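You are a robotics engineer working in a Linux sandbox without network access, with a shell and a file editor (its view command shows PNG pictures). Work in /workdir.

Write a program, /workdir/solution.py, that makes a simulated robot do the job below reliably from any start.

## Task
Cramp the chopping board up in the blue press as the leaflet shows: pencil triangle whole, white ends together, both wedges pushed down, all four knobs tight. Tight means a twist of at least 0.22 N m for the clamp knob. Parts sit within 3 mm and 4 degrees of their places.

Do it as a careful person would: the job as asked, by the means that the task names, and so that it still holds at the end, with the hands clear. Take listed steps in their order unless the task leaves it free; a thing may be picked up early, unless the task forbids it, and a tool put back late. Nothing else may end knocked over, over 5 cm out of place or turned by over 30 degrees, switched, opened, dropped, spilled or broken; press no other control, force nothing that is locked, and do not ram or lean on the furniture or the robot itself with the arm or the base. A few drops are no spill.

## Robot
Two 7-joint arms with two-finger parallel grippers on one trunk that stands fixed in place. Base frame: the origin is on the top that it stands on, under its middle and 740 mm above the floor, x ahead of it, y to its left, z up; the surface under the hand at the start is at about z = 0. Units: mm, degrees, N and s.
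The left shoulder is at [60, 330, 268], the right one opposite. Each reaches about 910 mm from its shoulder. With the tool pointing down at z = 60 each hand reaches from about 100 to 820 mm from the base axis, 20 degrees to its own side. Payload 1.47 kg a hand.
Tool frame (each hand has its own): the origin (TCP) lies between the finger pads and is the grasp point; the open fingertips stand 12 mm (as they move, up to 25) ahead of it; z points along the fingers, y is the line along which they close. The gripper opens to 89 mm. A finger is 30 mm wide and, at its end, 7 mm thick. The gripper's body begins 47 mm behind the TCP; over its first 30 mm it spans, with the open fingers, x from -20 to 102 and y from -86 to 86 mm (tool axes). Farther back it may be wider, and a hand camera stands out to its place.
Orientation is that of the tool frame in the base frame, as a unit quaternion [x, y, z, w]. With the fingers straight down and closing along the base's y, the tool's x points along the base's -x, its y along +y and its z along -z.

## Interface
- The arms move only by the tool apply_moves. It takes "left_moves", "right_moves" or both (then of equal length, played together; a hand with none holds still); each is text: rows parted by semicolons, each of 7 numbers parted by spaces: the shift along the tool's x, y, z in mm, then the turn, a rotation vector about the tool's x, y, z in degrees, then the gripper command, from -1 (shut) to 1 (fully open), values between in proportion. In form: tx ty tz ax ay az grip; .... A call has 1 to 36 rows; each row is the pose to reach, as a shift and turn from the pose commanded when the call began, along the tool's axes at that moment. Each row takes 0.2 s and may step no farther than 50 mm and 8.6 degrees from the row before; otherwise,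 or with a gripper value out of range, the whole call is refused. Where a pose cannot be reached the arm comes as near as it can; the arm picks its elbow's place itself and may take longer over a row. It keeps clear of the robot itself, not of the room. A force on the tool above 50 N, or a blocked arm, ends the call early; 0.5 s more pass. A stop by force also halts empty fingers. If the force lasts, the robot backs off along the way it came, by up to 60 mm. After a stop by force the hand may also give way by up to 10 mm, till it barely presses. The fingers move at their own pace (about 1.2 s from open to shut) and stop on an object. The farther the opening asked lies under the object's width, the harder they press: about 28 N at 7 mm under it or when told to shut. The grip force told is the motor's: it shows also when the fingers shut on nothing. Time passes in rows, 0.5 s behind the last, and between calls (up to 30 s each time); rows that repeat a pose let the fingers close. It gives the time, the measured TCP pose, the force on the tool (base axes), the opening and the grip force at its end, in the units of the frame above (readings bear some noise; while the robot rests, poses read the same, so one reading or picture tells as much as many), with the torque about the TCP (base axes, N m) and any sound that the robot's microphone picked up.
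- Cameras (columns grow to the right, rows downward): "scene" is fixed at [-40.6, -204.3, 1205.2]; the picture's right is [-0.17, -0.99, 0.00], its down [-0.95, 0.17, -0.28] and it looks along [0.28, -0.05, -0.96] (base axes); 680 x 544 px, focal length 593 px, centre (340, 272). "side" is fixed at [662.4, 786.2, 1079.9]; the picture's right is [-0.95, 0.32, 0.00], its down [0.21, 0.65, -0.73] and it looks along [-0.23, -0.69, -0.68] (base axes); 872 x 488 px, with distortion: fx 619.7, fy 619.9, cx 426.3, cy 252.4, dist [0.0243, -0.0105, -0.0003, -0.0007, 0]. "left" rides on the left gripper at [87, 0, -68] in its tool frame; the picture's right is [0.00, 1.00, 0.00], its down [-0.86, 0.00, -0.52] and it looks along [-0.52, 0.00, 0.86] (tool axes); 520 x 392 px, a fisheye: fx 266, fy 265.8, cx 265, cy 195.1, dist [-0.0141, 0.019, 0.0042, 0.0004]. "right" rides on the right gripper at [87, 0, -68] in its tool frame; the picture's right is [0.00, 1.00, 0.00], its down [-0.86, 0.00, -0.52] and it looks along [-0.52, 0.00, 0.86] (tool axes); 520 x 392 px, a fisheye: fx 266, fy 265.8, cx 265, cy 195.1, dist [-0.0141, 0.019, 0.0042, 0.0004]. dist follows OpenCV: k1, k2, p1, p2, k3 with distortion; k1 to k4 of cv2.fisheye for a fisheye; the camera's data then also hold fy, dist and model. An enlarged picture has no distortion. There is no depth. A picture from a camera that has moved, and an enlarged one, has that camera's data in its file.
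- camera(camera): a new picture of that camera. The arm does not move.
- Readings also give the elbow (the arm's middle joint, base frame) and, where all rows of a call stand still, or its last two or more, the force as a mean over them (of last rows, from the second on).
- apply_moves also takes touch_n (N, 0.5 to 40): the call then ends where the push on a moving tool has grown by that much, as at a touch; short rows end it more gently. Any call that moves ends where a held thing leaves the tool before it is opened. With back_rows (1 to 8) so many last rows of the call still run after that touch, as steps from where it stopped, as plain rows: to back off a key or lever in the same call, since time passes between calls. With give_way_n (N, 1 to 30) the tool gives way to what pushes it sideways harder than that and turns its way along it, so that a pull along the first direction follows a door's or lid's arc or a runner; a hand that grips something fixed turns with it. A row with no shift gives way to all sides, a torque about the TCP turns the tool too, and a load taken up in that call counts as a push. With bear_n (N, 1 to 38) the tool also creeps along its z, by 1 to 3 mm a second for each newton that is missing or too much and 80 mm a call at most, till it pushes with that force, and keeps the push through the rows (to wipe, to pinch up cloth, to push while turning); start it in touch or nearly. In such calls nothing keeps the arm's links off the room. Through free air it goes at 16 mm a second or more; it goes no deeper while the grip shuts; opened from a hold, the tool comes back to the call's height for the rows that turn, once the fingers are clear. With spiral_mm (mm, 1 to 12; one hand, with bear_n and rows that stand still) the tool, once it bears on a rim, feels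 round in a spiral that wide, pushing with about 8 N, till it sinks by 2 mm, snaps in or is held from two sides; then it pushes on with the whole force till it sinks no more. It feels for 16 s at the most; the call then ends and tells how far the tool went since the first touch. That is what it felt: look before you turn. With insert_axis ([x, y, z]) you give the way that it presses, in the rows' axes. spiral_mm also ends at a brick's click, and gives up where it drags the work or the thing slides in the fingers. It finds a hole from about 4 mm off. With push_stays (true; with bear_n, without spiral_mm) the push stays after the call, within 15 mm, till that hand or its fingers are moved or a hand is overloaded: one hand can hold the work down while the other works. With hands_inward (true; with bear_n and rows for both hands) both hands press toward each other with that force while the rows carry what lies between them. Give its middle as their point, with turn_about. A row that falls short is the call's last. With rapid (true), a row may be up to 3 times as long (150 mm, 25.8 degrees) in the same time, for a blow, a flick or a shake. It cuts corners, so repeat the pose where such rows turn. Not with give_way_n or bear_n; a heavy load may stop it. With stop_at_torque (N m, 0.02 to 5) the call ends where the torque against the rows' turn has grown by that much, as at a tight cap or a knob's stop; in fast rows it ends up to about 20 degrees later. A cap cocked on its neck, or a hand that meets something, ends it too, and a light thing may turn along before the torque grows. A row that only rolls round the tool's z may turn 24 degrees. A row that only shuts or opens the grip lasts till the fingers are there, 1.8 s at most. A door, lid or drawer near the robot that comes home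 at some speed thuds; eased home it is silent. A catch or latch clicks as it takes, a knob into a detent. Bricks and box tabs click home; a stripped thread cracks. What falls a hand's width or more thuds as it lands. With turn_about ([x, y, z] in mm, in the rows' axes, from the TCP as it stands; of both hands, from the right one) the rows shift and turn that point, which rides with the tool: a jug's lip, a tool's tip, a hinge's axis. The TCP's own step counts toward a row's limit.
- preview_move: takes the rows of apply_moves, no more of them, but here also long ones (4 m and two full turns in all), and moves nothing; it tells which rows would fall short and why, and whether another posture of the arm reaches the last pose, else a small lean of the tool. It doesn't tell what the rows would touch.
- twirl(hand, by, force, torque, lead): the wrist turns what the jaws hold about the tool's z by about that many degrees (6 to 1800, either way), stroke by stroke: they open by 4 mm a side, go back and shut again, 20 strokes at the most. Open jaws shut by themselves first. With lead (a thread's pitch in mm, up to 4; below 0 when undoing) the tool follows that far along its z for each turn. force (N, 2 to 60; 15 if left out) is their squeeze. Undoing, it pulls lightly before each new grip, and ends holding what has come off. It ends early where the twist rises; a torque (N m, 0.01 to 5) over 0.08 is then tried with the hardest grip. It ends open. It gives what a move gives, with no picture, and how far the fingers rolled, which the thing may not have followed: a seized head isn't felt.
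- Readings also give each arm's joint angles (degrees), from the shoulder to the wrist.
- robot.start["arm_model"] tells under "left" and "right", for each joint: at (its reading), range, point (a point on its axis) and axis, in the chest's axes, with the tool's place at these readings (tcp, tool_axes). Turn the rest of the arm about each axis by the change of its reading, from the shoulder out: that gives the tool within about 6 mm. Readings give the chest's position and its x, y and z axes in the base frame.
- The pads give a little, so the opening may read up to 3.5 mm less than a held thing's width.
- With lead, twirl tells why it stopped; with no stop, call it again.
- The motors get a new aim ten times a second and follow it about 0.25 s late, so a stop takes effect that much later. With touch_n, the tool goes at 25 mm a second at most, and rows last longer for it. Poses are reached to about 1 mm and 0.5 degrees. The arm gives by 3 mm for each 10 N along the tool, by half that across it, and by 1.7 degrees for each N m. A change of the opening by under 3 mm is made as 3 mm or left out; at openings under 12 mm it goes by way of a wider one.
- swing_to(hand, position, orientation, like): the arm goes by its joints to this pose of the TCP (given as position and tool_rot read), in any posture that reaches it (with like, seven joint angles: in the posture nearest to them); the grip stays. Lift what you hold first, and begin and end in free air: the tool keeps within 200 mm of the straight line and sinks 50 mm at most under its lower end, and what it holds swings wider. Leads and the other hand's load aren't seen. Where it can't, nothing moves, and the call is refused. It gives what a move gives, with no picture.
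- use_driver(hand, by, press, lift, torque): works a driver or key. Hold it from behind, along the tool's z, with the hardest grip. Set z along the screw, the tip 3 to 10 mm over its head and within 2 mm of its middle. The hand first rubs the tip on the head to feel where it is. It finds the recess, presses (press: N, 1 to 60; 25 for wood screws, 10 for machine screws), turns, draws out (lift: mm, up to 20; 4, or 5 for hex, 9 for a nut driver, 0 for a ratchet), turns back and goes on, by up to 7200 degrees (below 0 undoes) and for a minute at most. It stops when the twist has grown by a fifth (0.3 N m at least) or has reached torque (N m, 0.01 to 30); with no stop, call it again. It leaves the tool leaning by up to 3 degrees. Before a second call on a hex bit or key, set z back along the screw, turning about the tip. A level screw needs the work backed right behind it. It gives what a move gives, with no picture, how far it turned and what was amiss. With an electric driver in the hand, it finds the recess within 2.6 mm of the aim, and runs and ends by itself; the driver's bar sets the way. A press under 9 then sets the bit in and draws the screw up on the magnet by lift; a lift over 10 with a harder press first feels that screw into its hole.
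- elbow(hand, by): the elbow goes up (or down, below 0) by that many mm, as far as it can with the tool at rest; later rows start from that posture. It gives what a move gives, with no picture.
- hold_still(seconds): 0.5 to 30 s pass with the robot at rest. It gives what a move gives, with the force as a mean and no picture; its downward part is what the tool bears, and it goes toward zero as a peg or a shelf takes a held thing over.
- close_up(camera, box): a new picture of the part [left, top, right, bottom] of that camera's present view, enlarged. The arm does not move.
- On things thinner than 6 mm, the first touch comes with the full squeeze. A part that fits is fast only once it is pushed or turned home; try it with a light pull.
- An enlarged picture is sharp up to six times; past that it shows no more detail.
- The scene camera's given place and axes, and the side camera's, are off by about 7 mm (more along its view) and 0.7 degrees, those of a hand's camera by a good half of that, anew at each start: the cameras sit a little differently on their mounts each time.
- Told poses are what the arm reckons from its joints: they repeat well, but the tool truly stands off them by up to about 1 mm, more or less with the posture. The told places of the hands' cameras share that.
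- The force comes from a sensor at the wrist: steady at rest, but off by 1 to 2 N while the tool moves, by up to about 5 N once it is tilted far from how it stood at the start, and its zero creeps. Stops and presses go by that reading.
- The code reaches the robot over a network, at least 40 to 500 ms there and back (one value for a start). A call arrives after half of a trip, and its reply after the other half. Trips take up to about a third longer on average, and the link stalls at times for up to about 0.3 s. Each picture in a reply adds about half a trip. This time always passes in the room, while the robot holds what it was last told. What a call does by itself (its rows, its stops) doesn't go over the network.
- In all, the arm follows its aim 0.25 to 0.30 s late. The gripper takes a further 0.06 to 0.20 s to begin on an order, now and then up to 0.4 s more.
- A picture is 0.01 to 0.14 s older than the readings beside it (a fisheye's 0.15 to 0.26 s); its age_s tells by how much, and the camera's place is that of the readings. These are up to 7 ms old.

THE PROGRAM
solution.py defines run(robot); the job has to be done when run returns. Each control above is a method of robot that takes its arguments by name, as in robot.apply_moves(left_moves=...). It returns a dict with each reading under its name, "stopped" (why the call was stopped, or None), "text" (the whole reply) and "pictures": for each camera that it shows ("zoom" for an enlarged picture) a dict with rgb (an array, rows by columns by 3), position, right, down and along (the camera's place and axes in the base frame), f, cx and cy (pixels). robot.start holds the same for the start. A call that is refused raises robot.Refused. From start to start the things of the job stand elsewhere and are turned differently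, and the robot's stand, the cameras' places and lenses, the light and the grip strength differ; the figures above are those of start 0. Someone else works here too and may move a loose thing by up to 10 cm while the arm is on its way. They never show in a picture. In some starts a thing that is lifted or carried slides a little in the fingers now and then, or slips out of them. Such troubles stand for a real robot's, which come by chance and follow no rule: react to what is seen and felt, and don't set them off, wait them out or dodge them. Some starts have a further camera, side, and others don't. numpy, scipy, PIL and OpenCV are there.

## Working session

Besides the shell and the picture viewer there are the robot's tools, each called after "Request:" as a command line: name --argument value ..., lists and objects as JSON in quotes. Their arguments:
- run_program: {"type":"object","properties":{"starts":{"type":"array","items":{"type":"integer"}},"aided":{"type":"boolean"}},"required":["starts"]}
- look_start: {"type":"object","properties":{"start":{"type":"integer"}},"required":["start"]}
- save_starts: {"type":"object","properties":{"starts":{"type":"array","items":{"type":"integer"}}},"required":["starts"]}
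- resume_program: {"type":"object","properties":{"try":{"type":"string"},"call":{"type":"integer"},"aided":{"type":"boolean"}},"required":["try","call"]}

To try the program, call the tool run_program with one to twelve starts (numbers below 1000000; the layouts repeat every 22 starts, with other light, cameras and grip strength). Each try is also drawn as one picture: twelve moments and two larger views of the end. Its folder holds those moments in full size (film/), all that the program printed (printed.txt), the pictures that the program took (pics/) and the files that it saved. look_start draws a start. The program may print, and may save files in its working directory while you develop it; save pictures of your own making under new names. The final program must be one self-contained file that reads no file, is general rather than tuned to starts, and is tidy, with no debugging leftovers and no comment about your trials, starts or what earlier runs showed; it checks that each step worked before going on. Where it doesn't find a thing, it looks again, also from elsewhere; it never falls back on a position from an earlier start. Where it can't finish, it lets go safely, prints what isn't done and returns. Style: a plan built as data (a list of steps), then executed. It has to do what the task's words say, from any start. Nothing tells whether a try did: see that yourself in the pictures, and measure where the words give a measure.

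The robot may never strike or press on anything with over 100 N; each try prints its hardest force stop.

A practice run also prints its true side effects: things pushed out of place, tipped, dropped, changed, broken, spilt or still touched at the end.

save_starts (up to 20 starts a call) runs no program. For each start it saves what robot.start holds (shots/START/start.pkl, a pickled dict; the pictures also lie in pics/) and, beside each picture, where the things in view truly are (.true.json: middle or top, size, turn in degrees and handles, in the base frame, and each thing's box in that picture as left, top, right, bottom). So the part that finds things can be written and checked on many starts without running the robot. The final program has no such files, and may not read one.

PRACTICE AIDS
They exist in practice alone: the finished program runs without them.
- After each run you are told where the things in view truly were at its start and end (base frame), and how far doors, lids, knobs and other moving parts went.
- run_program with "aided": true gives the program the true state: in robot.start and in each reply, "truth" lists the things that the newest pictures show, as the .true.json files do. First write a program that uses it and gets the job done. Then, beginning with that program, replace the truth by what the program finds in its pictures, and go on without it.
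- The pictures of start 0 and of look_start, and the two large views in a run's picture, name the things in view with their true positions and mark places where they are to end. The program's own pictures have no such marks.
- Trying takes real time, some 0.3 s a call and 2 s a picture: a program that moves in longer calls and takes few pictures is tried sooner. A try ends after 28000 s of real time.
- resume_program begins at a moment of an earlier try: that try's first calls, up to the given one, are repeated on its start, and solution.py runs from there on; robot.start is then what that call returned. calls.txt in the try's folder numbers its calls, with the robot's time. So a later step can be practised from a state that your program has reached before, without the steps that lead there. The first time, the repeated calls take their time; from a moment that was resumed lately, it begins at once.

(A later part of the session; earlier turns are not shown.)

```bash
cd /workdir; cat src/e_job.py
```

```text
# ---------------------------------------------------------------- grasping

Grasp = namedtuple("Grasp", "score tool opening width at")
Style = namedtuple("Style", "offset leeway depth turns")
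STYLES = {"stave": Style(20, 40, 13, (0,)), "strip": Style(10, 60, 12, (0, 180)), "bar": Style(0, 20, 14, (0, 180)),
          "wedge": Style(0, 0, 18, (0, 180)), "knob": Style(0, 3, 13, tuple(range(0, 360, 15)))}


def finger_room(tool, opening, things):
    hand = gripper(opening)
    points = moved(tool, hand.points)
    corners = [moved(inv(tool) @ thing.at, thing.shape.corners) for thing in things]
    return min([clearance(points, things, 8), 3 * points[:, 2].min()] + [hand.fingers.distance(c).min() for c in corners])


def best_grasp(arm, part, depth=None, pitch=0, any_way=False):
    """The grasp from above with the most room; with any_way also one that only serves to move the part."""
    style, size = STYLES[part.kind], part.shape.size
    depth, pitches = depth or style.depth, (0, -25, 25) if any_way else (pitch,)
    things = arm.bench.near(part.at, part.shape.radius + 150, part) + [arm.other_shoulder]
    extra = {"stave": (180,), "wedge": (90, 270)}.get(part.kind, ()) if any_way else ()
    offsets = np.unique(np.linspace(-1, 1, 9 if style.leeway > 5 else 3) * style.leeway)
    options = []
    for turn, offset, pitch, shallower in itertools.product(style.turns + extra, offsets, pitches, {0, depth - 5.5}):
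        width = size[0] if turn in extra and turn % 180 else size[1]
        tips = depth - shallower - 0.13 * abs(pitch) - size[2] / 2
        centred_tool = (level(part.at) @ flat(yaw=turn) @ DOWN @ pose((style.offset + offset, 0, tips), (0, pitch, 0))
                        @ pose((0, 0, -fingertip(width))))
        if arm.reaches(centred_tool) and arm.reaches(raised(centred_tool, CARRY_HEIGHT - centred_tool[2, 3])):
            cost = (0.8 * abs(offset) / max(style.leeway, 1) + 0.4 * shallower + 0.1 * abs(pitch) * any_way
                    + 0.002 * abs(arm.polar(centred_tool)[3]))
            for play, shift in ((10, 0), (6, 0), (6, 3), (6, -3), (3.5, 0), (4, 2), (4, -2), (2, 0)):
                options.append((min(play - abs(shift), 6) - cost, cost, turn, centred_tool @ flat(y=shift), play, width))
    best = None
    for bound, cost, turn, tool, play, width in sorted(options, key=lambda option: -option[0]):
        if best and bound <= best.score:
            break
        room = finger_room(tool, width + 2 * play, things)
        score = min(bound, room - 0.5 - cost)
        if room > 0.8 and (best is None or score > best.score):
            best = Grasp(score, tool, width + 2 * play, width, part.at @ flat(yaw=0 if turn in extra else turn))
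    return best


def pick_up(arm, part, grasp):
    arm.opening = grasp.opening
    arm.approach(grasp.tool)
    arm.grip(grasp.opening)
    if arm.feel(grasp.tool, 5, 5) and arm.tool[2, 3] > grasp.tool[2, 3] + 2.5:
        raise Trouble(f"a finger met something beside the {part.name}")
    arm.grip(0)
    if not -3.5 < arm.width - grasp.width < 1.3:
        arm.grip(grasp.opening)
        part.lose()
        raise Trouble(f"the fingers did not close on the {part.name} as they should")
    hold = inv(arm.tool) @ grasp.at
    hold[:3, :3], hold[1, 3] = (inv(grasp.tool) @ grasp.at)[:3, :3], 0
    arm.held, arm.hold, arm.held_width = part, hold, arm.width
    part.lose()
    arm.lift(12)


def set_down(arm, at):
    arm.approach(arm.carrying(at))
    arm.feel(arm.carrying(raised(at, -4)), 3, 2)
    part = arm.held
    arm.let_go(10)
    part.at = at
    arm.lift(40)


# ---------------------------------------------------------------- the job

SURVEY = {"left": [(520, -30), (340, -30), (340, 220), (520, 220)],
          "right": [(340, -780), (520, -780), (520, -530), (340, -560), (440, -280)]}
SURVEY_HEIGHT = 430.0
THREAD_PITCH = 1.25
TIGHT = 0.30


class Job:
    """The two arms at the bench, and the skills that the plan's steps use."""

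    def __init__(self, robot):
        self.bench = Bench()
        self.arms = {side: Arm(robot, side, self.bench) for side in ARM_BASES}
        self.arm, self.part = self.arms["right"], None

    @property
    def press(self):
        return self.bench.press.at

    def use(self, side):
        """That arm, with the other one out of its way."""
        for arm in self.arms.values():
            if arm.side != side:
                arm.park()
        return self.arms[side]

    # -- finding things

    def overview(self, arm, yaw=0):
        arm.opening, views = WIDE_OPEN, []
        for x, y in SURVEY[arm.side]:
            arm.travel(arm.viewpoint(x, y, SURVEY_HEIGHT, yaw, 25))
            views.append(arm.look())
        return views

    def survey(self):
        bench = self.bench
        views = {}
        for side, arm in self.arms.items():
            views[side] = self.overview(self.use(side))
            arm.eye.learn_tint(views[side])
        all_views = views["left"] + views["right"]
        bench.find_press(all_views)
        bench.find_leaflet(all_views)
        for side, over in (("left", (50, 130, 200)), ("right", (30, 0, 190))):
            arm = self.use(side)
            radius, bearing, height = arm.polar(bench.press.at @ flat(*over))[:3]
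            for twist in (-120, 0, 120):
                arm.travel(arm.from_polar(radius, bearing, height, twist, 0, 0))
                views[side].append(arm.look())
            bench.press.at, fit = calibrate(arm.eye, views[side], bench.press.at)
            if fit.support < 0.7:
                raise Trouble(f"the {side} camera does not see the press well")
        bench.find_leaflet(all_views)
        bench.find_rack(all_views)
        bench.find_parts(bench.parts, all_views, WHOLE_AREA)
        bench.mark_border()

    def nearest_arm(self, point):
        return self.use("right" if norm(point[:2] - ARM_BASES["right"]) < 700 else "left")

    def search(self, part):
        """Looks for a part that is not where it was: close by first, then over the whole bench."""
        bench = self.bench
        if part.last_seen is not None:
            arm, area, views = self.nearest_arm(part.last_seen), around(part.last_seen, 150 + part.shape.radius), []
            for yaw in (0, 90):
                views.append(arm.look_at(part.last_seen, yaw, 330))
                bench.find_parts([part], views, area)
                if part.at is not None:
                    return
        for side in self.arms:
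            bench.find_parts(bench.parts, self.overview(self.use(side), 20), WHOLE_AREA)
            if part.at is not None:
                return
        raise Trouble(f"the {part.name} is not to be found")

    def locate(self, arm, part, yaw):
        """Takes a close look at the part and its neighbours; tells whether it is still there."""
        before = part.at
        self.bench.refresh(arm.look_at(part.at[:3, 3], yaw, max(230, 0.95 * part.shape.size[0])))
        return part.at is not None and norm(part.at[:3, 3] - before[:3, 3]) < 15

    # -- fetching parts

    def choose(self, name, grasping):
        """The step's part: the loose one of that name that is easiest to take."""
        def trouble(part):
            if part.at is None:
                return 1e6
            grasp = best_grasp(self.arm, part, **grasping)
            return norm(part.at[:2, 3] - self.arm.base) + (3000 if grasp is None else 200 * max(3 - grasp.score, 0))
        if self.part is None:
            self.part = min((part for part in self.bench.parts if part.name == name and part.place is None), key=trouble)
        return self.part

    def fetch(self, name, **grasping):
        """Takes a part up in the right hand; one that it can't take is first moved to a better place."""
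        part, arm = self.choose(name, grasping), self.arm
        if abs(arm.joints[2]) > 70:
            arm.park()
        for _ in range(6):
            if part.at is None:
                self.search(part)
            mover, grasp = arm, best_grasp(arm, part, **grasping)
            if grasp is None:
                grasps = [(other, best_grasp(other, part, any_way=True)) for other in self.arms.values()]
                mover, grasp = max(grasps, key=lambda pair: pair[1].score if pair[1] else -99)
            if grasp is None:
                mover = self.nearest_arm(part.at[:3, 3])
            self.use(mover.side)
            if not self.locate(mover, part, yaw_of(grasp.tool if grasp else part.at)):
                continue
            grasp = best_grasp(arm, part, **grasping) if mover is arm else None
            if grasp:
                pick_up(arm, part, grasp)
                return part
            grasp = best_grasp(mover, part, any_way=True)
            if grasp:
                pick_up(mover, part, grasp)
                self.put_aside(mover, **grasping)
        raise Trouble(f"the {part.name} can't be taken hold of")

    def put_aside(self, arm, **grasping):
        """Puts the held part on a free place where the right hand can get at it."""
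        part = arm.held
        for room in (35, 18):
            for at in self.bench.free_places(part, room):
                tool = arm.carrying(at)
                if arm.reaches(tool) and arm.reaches(raised(tool, 140)) and arm.room(raised(tool, 12), 10) >= 10:
                    grasp = best_grasp(self.arm, Thing(part.name, part.kind, part.shape, at), **grasping)
                    if grasp and grasp.score > 4.5 and self.arm.reaches(raised(grasp.tool, 170)):
                        return set_down(arm, at)
        raise Trouble(f"there is no free place for the {part.name}")

    def recover(self):
        """After trouble, gets both hands empty and clear of the work."""
        for arm in self.arms.values():
            if arm.tool[2, 3] < CARRY_HEIGHT + 25:
                arm.lift(CARRY_HEIGHT + 30 - arm.tool[2, 3])
            if arm.held:
                self.put_aside(arm)

    # -- checking

    def in_press(self, at):
        return inv(self.press) @ at

    def inspect(self, part, place):
        """Looks at a part in the press; returns how it lies in the frame of its place."""
        at = self.press @ place
        view = self.arm.look_at(at[:3, 3], yaw_of(at) + 90, max(260, 0.8 * part.shape.size[0]))
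        blockers = self.bench.near(at, part.shape.radius, part)
        fits = [settle(part.shape, at @ flat(y=y), [view], (4, 3, 2, 1.5), blockers) for y in (0, -4, -9)]
        part.at, fit = max(fits, key=lambda found: found[1].support)
        if fit.support < 0.6:
            part.lose()
            raise Trouble(f"the {part.name} is not seen at its place")
        return inv(at) @ part.at

    def done(self, part, place):
        part.place, part.at, self.part = place, self.press @ place, None

    # -- strips and staves

    def lower_onto_rails(self, place, gap, floor):
        """Lays the held part down that far from its place; the fingertips stay above the floor height."""
        arm, part = self.arm, self.arm.held
        back = 4 if part.kind == "stave" else 0
        arm.travel(arm.carrying(self.press @ flat(-back, -gap, 70) @ place))
        arm.check_hold()
        drop = floor - (arm.carrying(place) @ pose((0, 0, fingertip(arm.width))))[2, 3]

        def over(x, y, z):
            return arm.carrying(self.press @ flat(x, y, max(z, drop)) @ place)
        arm.move(over(-back, -max(gap, 4), 27))
        if arm.feel(over(-back, -max(gap, 4), 4), 3) and arm.held_at()[2, 3] > place[2, 3] + max(drop, 4) + 2:
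            raise Trouble(f"the {part.name} met something above the rails")
        if back and not arm.feel(over(7, -gap, 4), 3, 1):
            raise Trouble(f"the {part.name} did not reach the back fence")
        arm.feel(over(self.in_press(arm.held_at())[0, 3] - 1 if back else 0, -gap, -3), 3, 1.5)
        arm.let_go(3.5)
        arm.lift(45)

    def shove(self, part, place, gap, x):
        """Pushes the part toward the side fence with one fingertip, from that gap to its place."""
        arm, face = self.arm, place[1, 3] - part.shape.size[1] / 2
        start, depth = face - gap - 2.5, place[2, 3] + part.shape.size[2] / 2 - 5
        arm.opening = 80
        finger = turned(x=12) @ DOWN @ pose((0, -arm.opening / 2, -fingertip(arm.opening)))

        def tip_at(y, z):
            return self.press @ flat(x, y, z) @ finger
        arm.travel(tip_at(start, 100), 0)
        arm.move(tip_at(start, 66))
        arm.grip(arm.opening)
        if arm.feel(tip_at(start, depth), 4) and (arm.tool @ inv(finger))[2, 3] > depth + 2:
            raise Trouble(f"the finger did not get behind the {part.name}")
        arm.feel(tip_at(face + 5, depth), 5, 2)
        reached = self.in_press(arm.tool @ inv(finger))[1, 3]
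        part.at = self.press @ flat(y=reached - face) @ place
        arm.follow([tip_at(reached - 2, depth + up) for up in (2, 20, 45)])
        return face - reached

    def lay(self, name, y, depth, gap, floor=0, shoves=(0,)):
        part = self.fetch(name, depth=depth)
        place = flat(0, y, RAIL_TOP + part.shape.size[2] / 2)
        self.lower_onto_rails(place, gap, floor)
        for _ in range(2):
            for x in shoves:
                self.shove(part, place, max(gap, 10), x)
            off = self.inspect(part, place)
            if abs(off[0, 3]) < 2.5 and abs(off[1, 3]) < 2.2 and abs(yaw_of(off)) < 1.5:
                return self.done(part, place)
        raise Trouble(f"the {part.name} does not lie at its place")

    # -- wedges

    def wedge(self, x):
        arm, part = self.arm, self.fetch("wedge")
        place = flat(x, -134, 21, -90) @ turned(y=np.degrees(np.arctan(5 / 60))) @ flat(z=30)

        def over(height, y=0):
            return arm.carrying(self.press @ flat(y=y) @ place @ flat(z=height))
        arm.travel(over(55))
        arm.check_hold()
        for y in (0, -1.5, 1.5, -3, 3):
            arm.move(over(35, y))
            arm.feel(over(2, y), 4, 2)
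            if arm.held_at()[2, 3] < place[2, 3] + 22:
                break
        else:
            raise Trouble("the wedge does not enter the gap")
        arm.press(over(2), 25)
        arm.let_go(10)
        arm.lift(40)
        self.done(part, place)

    def push_down(self, wedge):
        """Presses the wedge home with shut fingers; returns how far it then stands above its place."""
        arm, top = self.arm, self.press @ wedge.place @ flat(z=30)
        tool = level(top) @ DOWN @ pose((0, 0, -fingertip(0)))
        arm.opening = 0
        arm.travel(raised(tool, 25))
        arm.grip(0)
        if not arm.feel(raised(tool, -8), 2, 1.5):
            raise Trouble("the wedge is not felt at its place")
        arm.press(raised(tool, -1), 38)
        height = arm.tool[2, 3] - tool[2, 3]
        arm.lift(25)
        return height

    def seat_wedges(self):
        for wedge in [part for part in self.bench.parts if part.kind == "wedge"] * 2:
            if self.push_down(wedge) > 2:
                raise Trouble("a wedge does not go down")

    # -- bars

    def bar(self, x, pitch):
        arm, part = self.arm, self.fetch("bar", pitch=pitch)
        place = flat(x, 0, (BOARD_TOP + BAR_TOP) / 2, -90)

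        def over(height, dx=0, dy=0):
            return arm.carrying(self.press @ flat(dx, dy, height) @ place)
        arm.travel(over(65))
        for dx, dy in ((0, 0), (0, 2), (0, -2), (1.5, 0), (-1.5, 0), (0, 4), (0, -4)):
            arm.move(over(42, dx, dy))
            arm.feel(over(-4, dx, dy), 5, 2.5)
            if arm.held_at()[2, 3] < place[2, 3] + 3:
                break
        else:
            raise Trouble("the bar does not go over the studs")
        arm.let_go(10)
        arm.lift(50)
        if norm(self.inspect(part, place)[:2, 3]) > 4:
            raise Trouble("the bar does not lie at its place")
        self.done(part, place)

    # -- knobs

    def on_stud(self, arm, x, y, bottom):
        """Tool poses that hold a knob on that stud, as a function of the twist, and how far the twist may go."""
        tool = self.press @ flat(x, y, bottom + 30 - STYLES["knob"].depth + fingertip(35))
        radius, bearing, height = arm.polar(tool)[:3]

        def twisted(twist):
            return arm.from_polar(radius, bearing, height, twist, 0, 0)
        hand = gripper(45).points
        limit = next(limit for limit in range(150, 0, -10) if all(
            clearance(moved(twisted(twist), hand), COLUMNS + [self.bench.leaflet], 12) >= 12
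            for twist in range(-limit, limit + 1, 10)))
        return twisted, limit

    def start_knob(self, x, y):
        arm, part = self.arm, self.fetch("knob")
        twisted, limit = self.on_stud(arm, x, y, STUD_TOP)

        def over(height, twist, shift=(0, 0)):
            knob = self.press @ flat(x + shift[0], y + shift[1], STUD_TOP + 15 + height)
            return arm.carrying(flat(*knob[:3, 3], yaw_of(twisted(twist))))
        arm.travel(over(25, limit))
        arm.check_hold()
        for shift in ((0, 0), (1.5, 0), (-1.5, 0), (0, 1.5), (0, -1.5)):
            arm.travel(over(8, limit, shift))
            if not arm.feel(over(-9, limit, shift), 3, 1.5):
                raise Trouble("the knob does not meet the stud")
            arm.bear(4)
            height = arm.held_at()[2, 3] - STUD_TOP - 15
            arm.follow([over(height, twist, shift) for twist in np.linspace(limit, -limit, 40)[1:]], 0, bear_n=4)
            height = arm.tool[2, 3]
            if arm.feel(raised(arm.tool, 6), 7, 1):
                break
        else:
            raise Trouble("the knob does not take to the thread")
        arm.let_go(10)
        self.done(part, flat(x, y, BAR_TOP + 15))
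        part.height = STUD_TOP - 2.5 - THREAD_PITCH * limit / 180
        self.run_down(arm, part, 1.3)
        arm.lift(40)

    def run_down(self, arm, knob, short):
        """Turns the knob on in strokes until it is that far above the bar, or until it meets something."""
        x, y = knob.place[:2, 3]
        for _ in range(12):
            twisted, limit = self.on_stud(arm, x, y, knob.height)
            angle = min(2 * limit, 360 * (knob.height - BAR_TOP - short) / THREAD_PITCH)
            if angle < 20:
                return False
            self.regrip(arm, twisted, limit)
            met = arm.roll(angle, 24 if short > 0 else 9, stop_at_torque=0.08)
            knob.height -= THREAD_PITCH * (limit - arm.polar(arm.tool)[3]) / 360
            if met:
                return True
            arm.grip(45)
        return False

    @staticmethod
    def regrip(arm, twisted, limit):
        arm.opening = 45
        if norm(arm.tool[:3, 3] - twisted(0)[:3, 3]) > 6:
            arm.travel(raised(twisted(limit), 25))
            arm.grip(45)
        else:
            arm.roll(arm.polar(arm.tool)[3] - limit, 24)
            arm.move(raised(twisted(limit), 3))
        if arm.feel(twisted(limit), 5) and arm.tool[2, 3] > twisted(0)[2, 3] + 3:
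            raise Trouble("a finger met the knob's top")
        arm.grip(0)
        if abs(arm.width - 34.5) > 2.5:
            raise Trouble("the knob is not felt on its stud")

    def tighten(self, x, y):
        arm = self.use("right")
        knob = next(part for part in self.bench.parts
                    if part.kind == "knob" and np.allclose(part.place[:2, 3], (x, y)))
        if not self.run_down(arm, knob, -3):
            raise Trouble("the knob does not meet the bar")
        for _ in range(60):
            if abs(arm.moment[2]) > TIGHT:
                break
            if arm.polar(arm.tool)[3] < -self.on_stud(arm, x, y, knob.height)[1]:
                arm.grip(45)
                self.regrip(arm, *self.on_stud(arm, x, y, knob.height))
            arm.roll(4, 2)
        arm.grip(45)
        arm.lift(40)

    def withdraw(self):
        for arm in self.arms.values():
            arm.opening = WIDE_OPEN
            arm.park()


# ---------------------------------------------------------------- the plan

Step = namedtuple("Step", "what skill details")
STUDS = [(x, y) for x in (STUD_X, -STUD_X) for y in (STUD_Y, -STUD_Y)]
PLAN = [
    Step("survey the bench", Job.survey, {}),
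    Step("lay a strip at the side fence", Job.lay, dict(name="strip", y=134, depth=12, gap=16.5)),
    *[Step(f"lay stave {k + 1}", Job.lay, dict(name=f"stave {k + 1}", y=STAVE_PLACES[k], depth=13, gap=16.5))
      for k in range(5)],
    Step("lay stave 6", Job.lay, dict(name="stave 6", y=STAVE_PLACES[5], depth=9, gap=10.5, floor=45.5)),
    Step("lay the second strip", Job.lay, dict(name="strip", y=-122, depth=6.5, gap=1, floor=51, shoves=(76, -76))),
    Step("drive the back wedge", Job.wedge, dict(x=34)),
    Step("drive the front wedge", Job.wedge, dict(x=-34)),
    Step("push both wedges down", Job.seat_wedges, {}),
    Step("put on the back bar", Job.bar, dict(x=STUD_X, pitch=0)),
    Step("put on the front bar", Job.bar, dict(x=-STUD_X, pitch=25)),
    *[Step("screw on a knob", Job.start_knob, dict(x=x, y=y)) for x, y in STUDS],
    *[Step("tighten a knob", Job.tighten, dict(x=x, y=y)) for x, y in STUDS + STUDS],
    Step("take the hands away", Job.withdraw, {}),
]
ATTEMPTS = 3


def attempt(action):
    """Runs the action; tells whether it went through."""
    try:
        action()
        return True
    except Trouble as trouble:
        print(trouble)
        return False


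def run(robot):
    job = Job(robot)
    for number, step in enumerate(PLAN):
        for _ in range(ATTEMPTS):
            if attempt(lambda: step.skill(job, **step.details)):
                break
            attempt(job.recover)
        else:
            attempt(job.withdraw)
            print("Not done:", "; ".join(step.what for step in PLAN[number:]))
            return
    print("The board is cramped up.")
```

```bash
cd /workdir; cat dev/hooks.py build.sh resume.sh log.sh dev/_truth.py dev/_x.py dev/off.py dev/sub.py; ls runs
```

```text
# ================= dev hooks
import time as _time, functools as _ft, traceback as _tb, pickle as _pk
np.set_printoptions(precision=1, suppress=True, linewidth=200)
_S = dict(calls=0, pics=0, t=0, depth=0, job=None)
def _p(at):
    return 'None' if at is None else f"({at[0,3]:.1f},{at[1,3]:.1f},{at[2,3]:.1f} y{yaw_of(at):.1f} t{min(tilt_of(at),180-tilt_of(at)):.1f})"
def _s(v):
    if isinstance(v, np.ndarray) and v.shape == (4, 4): return _p(v)
    if isinstance(v, Thing): return v.name + _p(v.at)
    if isinstance(v, Arm): return v.side
    if isinstance(v, Grasp): return f"G[{v.score:.1f} {_p(v.tool)} o{v.opening:.0f}]"
    if isinstance(v, Fit): return f"Fit[s{v.support:.2f} seen{v.seen:.2f} {np.round(v.values,1)}]"
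    if isinstance(v, (float, np.floating)): return f"{v:.2f}"
    if isinstance(v, (Job, Bench, View, Eye, Shape)) or callable(v): return ''
    if isinstance(v, (list, tuple)): return '[' + ','.join(_s(x) for x in v[:5]).strip(',') + ']'
    return str(v)
def _trace(owner, name, after=None, enter=False):
    f = getattr(owner, name, None) if owner else globals().get(name)
    if f is None: return
    static = owner and isinstance(owner.__dict__.get(name), staticmethod)
    @_ft.wraps(f)
    def g(*a, **k):
        head = name + '(' + ' '.join(x for x in [_s(v) for v in a] + [f'{n}={_s(v)}' for n, v in k.items()] if x) + ')'
        if enter: print(f"#{_S['calls']} t{_S['t']:.0f} >> {head}")
        r = f(*a, **k)
        if not enter or r is not None: print(f"#{_S['calls']}   {head} -> {_s(r)} {after(*a) if after else ''}")
        return r
    if owner: setattr(owner, name, staticmethod(g) if static else g)
    else: globals()[name] = g
def _st(a, *_):
    s = f"| {_p(a.tool)} f{a.force} m{np.round(a.moment*100).astype(int)} w{a.width}"
    if a.held is not None: s += ' part' + _p(inv(a.bench.press.at) @ a.tool @ a.hold)
    return s + (' STOP:' + a.stopped[:90] if a.stopped and 'as was asked' not in a.stopped else '')
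for _n in ('feel', 'bear', 'roll', 'grip', 'shift'): _trace(Arm, _n, _st)
_trace(Arm, 'travel', lambda a, g, *_: f"err{a.tool[:3,3]-g[:3,3]} q{a.joints.round()}")
_trace(Arm, 'look', lambda a: f"pic{_S['pics']}")
_trace(Arm, 'check_hold', lambda a: 'hold' + _p(a.hold) + str(turn_of(DOWN @ a.hold).round(1)))
for _n in ('fetch', 'search', 'put_aside', 'recover', 'lower_onto_rails', 'shove', 'push_down', 'run_down'): _trace(Job, _n, enter=True)
_trace(Job, 'locate', lambda j, a, p, *_: _s(p)); _trace(Job, 'inspect')
for _n in ('pick_up', 'set_down'): _trace(None, _n, enter=True)
_trace(None, 'calibrate')
_trace(Thing, 'lose')
_align = align
def align(*a, **k):
    r = _align(*a, **k)
    import sys
    who = sys._getframe(1).f_code.co_name, sys._getframe(2).f_code.co_name
    if who[0] == 'refit' and who[1] == 'check_hold' or 'inspect' in who: print('      ', who[1], _s(r))
    return r
class _Robot:
    def __init__(s, r): s.r = r; s.start = r.start; s.Refused = r.Refused
    def __getattr__(s, n):
        def f(*a, **k):
            _S['calls'] += 1
            r = getattr(s.r, n)(*a, **k)
            _S['t'] = r.get('time', _S['t']) or _S['t']; _S['pics'] += len(r.get('pictures') or {})
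            if n in ('elbow', 'swing_to'): print('   ', n, k, r.get(k['hand'] + '_joint angles'))
            return r
        return f
def _dump(job):
    import json
    def r(a): return None if a is None else np.round(a, 5).tolist()
    b = job.bench
    return json.dumps(dict(things=[(r(t.at), r(t.place), r(t.last_seen), getattr(t, 'height', None)) for t in [b.press, b.leaflet, b.rack] + b.parts],
        border=r(b.border), eyes=[(r(a.eye.mount), r(a.eye.tint)) for a in job.arms.values()]))
def _load(job, text):
    import json
    d = json.loads(text); b = job.bench
    def r(a): return None if a is None else np.array(a)
    for t, (at, place, seen, h) in zip([b.press, b.leaflet, b.rack] + b.parts, d['things']):
        t.at, t.place, t.last_seen, t.height = r(at), r(place), r(seen), h
    b.border = np.float32(d['border'])
    for a, (m, t) in zip(job.arms.values(), d['eyes']): a.eye.mount, a.eye.tint, a.eye.calibrated = r(m), r(t), True
def _wrapstep(n, st):
    def skill(job, **k):
        _S['job'] = job
        if _S.get('state'): _load(job, _S.pop('state'))
        if n and _S.get('step') != n:
            with open('states.txt', 'a') as f: f.write(f"{n} {_S['calls']} {_dump(job)}\n")
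        _S['step'] = n
        print(f"#{_S['calls']} t{_S['t']:.0f} ===== {n} {st.what} {k} real{_time.time()-_S['t0']:.0f}")
        st.skill(job, **k)
        if st.skill.__name__ == 'survey':
            for t in job.bench.things(): print('   ', _s(t), end='')
            print('\n    missing', [p.name for p in job.bench.parts if p.at is None])
    return Step(st.what, skill, st.details)
PLAN = [_wrapstep(n, st) for n, st in enumerate(PLAN)]
_attempt = attempt
def attempt(action):
    def act():
        try: action()
        except Trouble: print('!!TROUBLE', end=' '); raise
    return _attempt(act)
_run = run
def run(robot):
    _S['t0'] = _time.time()
    try: _run(_Robot(robot))
    except Exception: print('!!CRASH', _tb.format_exc())
    print(f"END calls {_S['calls']} pics {_S['pics']} t{_S['t']} real{_time.time()-_S['t0']:.0f}")
    print('\n' * 3000)
#!/bin/bash
cd /workdir
cat src/*.py > solution.py
[ "$1" = final ] || cat dev/hooks.py >> solution.py
for f in "${@:2}"; do cat $f >> solution.py; done
python3 -c "import solution" && wc -l solution.py
#!/bin/bash
# resume.sh RUNDIR STEP [extra files]
cd /workdir
python3 - "$1" "$2" <<'P'
import sys,glob
run,step=sys.argv[1],int(sys.argv[2])
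f=glob.glob(f'runs/{run}/**/states.txt',recursive=True)[0]
for line in open(f):
    n,calls,text=line.split(' ',2)
    if int(n)==step:
        open('dev/_resume.py','w').write(f"\n_S['state']={text.strip()!r}\n_S['calls']={calls}\nPLAN=PLAN[{step}:]\n")
        print('resume',run,'call',calls)
P
./build.sh dev dev/_resume.py "${@:3}"
#!/bin/bash
# log.sh RUNDIR [from-pattern] [to-pattern]
grep -v '^$' /workdir/runs/$1/printed.txt | cut -c1-${W:-210} | sed -n "/${2:-.}/,/${3:-^END}/p"

def _tr(arm, name):
    r = arm.robot.camera(camera='right')
    _S['calls'] -= 0
    print('      truth', [(t['centre'], t['tilt']) for t in r['truth'] if name in t['name'] and t['centre'][2] > 35])
_sh = Arm.shift
def _shift(a, w):
    _sh(a, w); _tr(a, 'wedge')
Arm.shift = _shift
_lg = Arm.let_go
def _letgo(a, m):
    k = a.held.kind; _lg(a, m); _tr(a, k)
Arm.let_go = _letgo
_lf = Arm.lift
def _lift(a, m):
    _lf(a, m); _tr(a, 'wedge')
Arm.lift = _lift
PLAN = PLAN[:3]

def _tr(arm, name='wedge'):
    r = arm.robot.camera(camera='right')
    print('      truth', [(t['centre'], t['tilt']) for t in r['truth'] if name in t['name'] and t['centre'][2] > 35])
def _exp(self, x):
    arm, part = self.arm, self.fetch("wedge")
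    for x, dy in ((34, 0.6), (34, 0), (34, -0.8), (34, -1.6), (-34, 0), (-34, -1.6), (0, 0), (31, 0), (37, 0), (40, 0)):
        place = flat(x, -134, 21, -90) @ turned(y=np.degrees(np.arctan(5 / 60))) @ flat(z=30)
        def over(height, y=0):
            return arm.carrying(self.press @ flat(0, y, height) @ place)
        print('=== try', x, dy)
        arm.travel(over(45, -2), 0)
        arm.check_hold()
        arm.move(over(30, -2))
        arm.feel(over(19, -1.5), 3, 2)
        arm.feel(over(19, 4), 2, 0.7)
        y0 = (inv(self.press) @ arm.held_at() @ flat(z=-30))[1, 3] + 134
        print('   face at', y0); _tr(arm)
        arm.move(over(16, y0 + dy))
        arm.feel(over(0, y0 + dy), 3, 1.5)
        g = raised(arm.tool, -4)
        arm.press(g, 14); _tr(arm)
        for _ in range(5): arm.shift(np.array([0, 0, 2.5]))
        arm.lift(30)
    set_down(arm, flat(524, -240, 30, 137))
PLAN = [_wrapstep(9, Step('x', _exp, dict(x=34)))]
import glob,json,sys,time,numpy as np,cv2
from PIL import Image
exec(open('/workdir/src/a_geo.py').read()+open('/workdir/src/b_see.py').read()+open('/workdir/src/c_bench.py').read())
np.set_printoptions(precision=2,suppress=True,linewidth=170)
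NOM=pose((86.5,0,-68));NOM[:3,:3]=np.array([[0,1,0],[-.856,0,-.517],[-.517,0,.856]]).T
def loadv(f,eye,opening=89):
    d=json.load(open(f.replace('.png','.json')));d['rgb']=np.array(Image.open(f).convert('RGB'))
    T=pose(d['position']);T[:3,:3]=np.array([d['right'],d['down'],d['along']]).T
    return View(d,eye,T@inv(NOM),opening)
def load007(s):
    fs=[f for f in sorted(glob.glob(f'/workdir/runs/007_start{s}/pics/*t.png')) if '000_' not in f]
    E={'left':Eye(),'right':Eye()}
    V=[loadv(f,E['left' if 'left' in f else 'right']) for f in fs]
    E['right'].learn_tint(V[:3]);E['left'].learn_tint(V[6:8])
    return E,V
def draw(view,items,z=2,gam=.7):
    im=cv2.resize(np.uint8(255*(view.rgb/255)**gam),None,fx=z,fy=z,interpolation=cv2.INTER_CUBIC)
    for shape,at in items:
        m,d,w,_,_=outline(shape,view,at,())
        for p,t,ww in zip(m,d,w):
            a=(view.pixels(moved(at,[p]))[0]+.5)*z-.5
            cv2.circle(im,tuple(np.int32(a*8)),7,(255,255,0) if ww>.3 else (0,255,255),-1,cv2.LINE_AA,3)
    return im
def grid(ims,cols,out='/workdir/v/m.png'):
    ims=list(ims)+[0*ims[0]]*(-len(ims)%cols)
    Image.fromarray(np.vstack([np.hstack(ims[i:i+cols]) for i in range(0,len(ims),cols)])).save(out)
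def cal007(s):
    A=((0,800),(-1000,500))
    E,V=load007(s);S=V[:3]+V[6:8]
    sc,x,y,yaw=spot(plan_view('press',S,A,20),A,rectangle(234,389),np.arange(-30,31,2),1,(100,100))[0]
    P1,f=settle(PRESS,flat(x-7.5,y,0,yaw),V[:3],(9,7,5,3,2))
    for h,vs in (('right',V[:6]),('left',V[6:])): P2,f=calibrate(E[h],vs,P1)
    return E,V,P2
def ortho(v,c,h,half=70,k=3):
    x,y=np.meshgrid(np.arange(half,-half,-1/k),np.arange(half,-half,-1/k),indexing='ij')
    im=v.sample(v.rgb,np.stack([x+c[0],y+c[1],0*x+h],-1))
    im=np.uint8(255*(im/max(im.max(),1))**.6)
    for g in range(0,2*half+1,10):
        im[min(g*k,len(im)-1),:6]=255;im[:6,min(g*k,len(im)-1)]=255
    im[half*k,:14]=255;im[:14,half*k]=255
    return im
def state(run,step):
    for line in open(f'/workdir/runs/{run}/states.txt'):
        n,calls,text=line.split(' ',2)
        if int(n)==step: d=json.loads(text)
    b=Bench();r=lambda a:None if a is None else np.array(a)
    for t,(at,place,seen,h) in zip([b.press,b.leaflet,b.rack]+b.parts,d['things']): t.at,t.place,t.last_seen=r(at),r(place),r(seen)
    b.border=np.float32(d['border']);E={}
    for s,(m,t) in zip(('left','right'),d['eyes']):
        E[s]=Eye();E[s].mount,E[s].tint,E[s].calibrated=r(m),r(t),True
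    return b,E
def pics(run):
    import os
    return sorted([f for f in glob.glob(f'/workdir/runs/{run}/pics/*t.png') if '/000_' not in f],key=lambda f:int(os.path.basename(f).split('_')[0]))
def sub(p,*pairs):
    s=open(p).read()
    for a,b in pairs:
        assert s.count(a)==1,(p,a,s.count(a))
        s=s.replace(a,b)
    open(p,'w').write(s)
002_start0
003_start16
004_start0
005_start0
006_start0
007_start0
007_start11
007_start12
007_start15
007_start16
007_start3
007_start4
007_start7
008_start0
009_start0
010_start0
011_start0
012_start0
013_start0
013_start4
014_start0
015_start0
015_start4
016_start0
016_start4
016_start7
017_start7
018_start7
```

```bash
cd /workdir; ./resume.sh 016_start7 14; ls runs/016_start7; cat truth.json | head -c 1500; ls v | head -50
```

```text
resume 016_start7 call 391
1550 solution.py
calls.txt
film
film.png
pics
printed.txt
solution.py
states.txt
{"0": [{"name": "marked stave", "centre": [238.0, -575.0, 10.0], "size": [34.0, 220.0, 20.0], "yaw": 104.0, "tilt": 0, "foot_top_z": [0.0, 20.0], "box": [-35, -29, 54, 99]}, {"name": "marked stave", "centre": [241.0, -19.0, 10.0], "size": [44.0, 220.0, 20.0], "yaw": 86.0, "tilt": 0, "foot_top_z": [0.0, 20.0], "box": [245, -98, 293, 35]}, {"name": "marked stave", "centre": [214.0, -490.0, 10.0], "size": [38.0, 220.0, 20.0], "yaw": -94.0, "tilt": 0, "foot_top_z": [0.0, 20.0], "box": [-32, -79, 89, 87]}, {"name": "marked stave", "centre": [247.0, 131.0, 10.0], "size": [46.0, 220.0, 20.0], "yaw": -90.0, "tilt": 0, "foot_top_z": [0.0, 20.0], "box": [320, -93, 422, 55]}, {"name": "marked stave", "centre": [265.0, -664.0, 10.0], "size": [36.0, 220.0, 20.0], "yaw": 93.0, "tilt": 0, "foot_top_z": [0.0, 20.0], "box": [-37, 19, 17, 111]}, {"name": "marked stave", "centre": [259.0, 49.0, 10.0],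 "size": [42.0, 220.0, 20.0], "yaw": -91.0, "tilt": 0, "foot_top_z": [0.0, 20.0], "box": [284, -89, 353, 51]}, {"name": "green packing strip", "centre": [437.0, -165.0, 9.0], "size": [16.0, 200.0, 18.0], "yaw": -19.0, "tilt": 0, "foot_top_z": [0.0, 18.0], "box": [115, 64, 237, 123]}, {"name": "clamping bar", "centre": [297.0, 191.0, 11.0], "size": [380.0, 28.0, 22.0], "yaw": -2.0, "tilt": 0, "foot_top_z": [0.0, 22.0], "box": [329, -109, 483, 136]}, {"name": "red wedge", "centre": [589.0, 13.0, 30.0], "size": [18.0, 30.0, 60.0], "yaw": 21.0, "tilt": 0, "foot_top_z": [0.0, 60.0], "box": [275, 167, 29a.png
b.png
c.png
m.png
m2.png
p0.png
p1.png
p2.png
p3.png
p4.png
p5.png
p6.png
p7.png
p8.png
r0.png
r1.png
r2.png
r3.png
r4.png
```

View /workdir/start0/pics/000_scene.png

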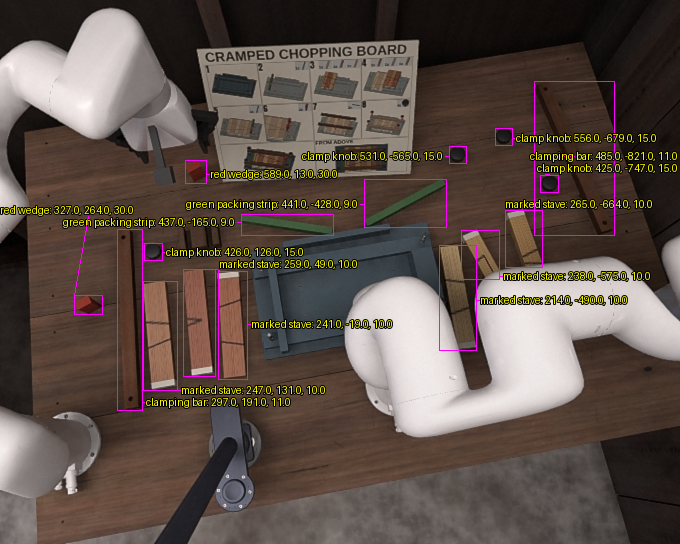

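Request:
resume_program --try "016_start7" --call 391

```text
start 7: the program ran to its end; ended at 1645 s after 439 calls; force stops 0; side effects: none; picture: runs/019_start7/film.png
truly, at the start (base frame, mm): marked stave middle [291.0, -579.0, 10.0], turned 85.0 degrees; marked stave middle [221.0, -34.0, 10.0], turned 84.0 degrees; marked stave middle [317.0, -494.0, 10.0], turned -90.0 degrees; marked stave middle [434.0, 140.0, 10.0], turned -76.0 degrees; marked stave middle [293.0, -661.0, 10.0], turned 81.0 degrees; marked stave middle [304.0, 51.0, 10.0], turned -88.0 degrees; green packing strip middle [471.0, -148.0, 9.0], turned 1.0 degrees; clamping bar middle [456.0, 274.0, 11.0], turned -17.0 degrees; red wedge middle [524.0, -240.0, 30.0], turned 137.0 degrees; green packing strip middle [496.0, -426.0, 9.0], turned -15.0 degrees; clamping bar middle [564.0, -812.0, 11.0], turned 154.0 degrees; red wedge middle [527.0, -77.0, 30.0], turned -68.0 degrees; clamp knob middle [453.0, -566.0, 15.0], turned -140.0 degrees; clamp knob middle [609.0, -646.0, 15.0], turned 131.0 degrees; clamp knob middle [538.0, -633.0, 15.0], turned 77.0 degrees; clamp knob middle [518.0, -166.0, 15.0], turned 104.0 degrees
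truly, at the end (base frame, mm): marked stave middle [316.0, -161.0, 40.0], turned -90.0 degrees; marked stave middle [316.0, -200.0, 40.0], turned -90.0 degrees; marked stave middle [315.0, -241.0, 40.0], turned -90.0 degrees; marked stave middle [315.0, -283.0, 40.0], turned -90.0 degrees; marked stave middle [316.0, -324.0, 40.0], turned -90.0 degrees; marked stave middle [315.0, -363.0, 40.0], turned -90.0 degrees; green packing strip middle [316.0, -391.0, 39.0], turned -90.0 degrees; clamping bar middle [240.0, -270.0, 61.0], turned -90.0 degrees; red wedge middle [351.0, -406.0, 50.0], turned 90.0 degrees; green packing strip middle [315.0, -136.0, 39.0], turned -90.0 degrees; clamping bar middle [390.0, -270.0, 61.0], turned 90.0 degrees; red wedge middle [282.0, -406.0, 50.0], turned 90.0 degrees; clamp knob middle [390.0, -98.0, 87.0], turned 6.0 degrees; clamp knob middle [240.0, -442.0, 87.0], turned -29.0 degrees; clamp knob middle [240.0, -98.0, 87.0], turned -121.0 degrees; clamp knob middle [390.0, -442.0, 87.0], turned -78.0 degrees
```

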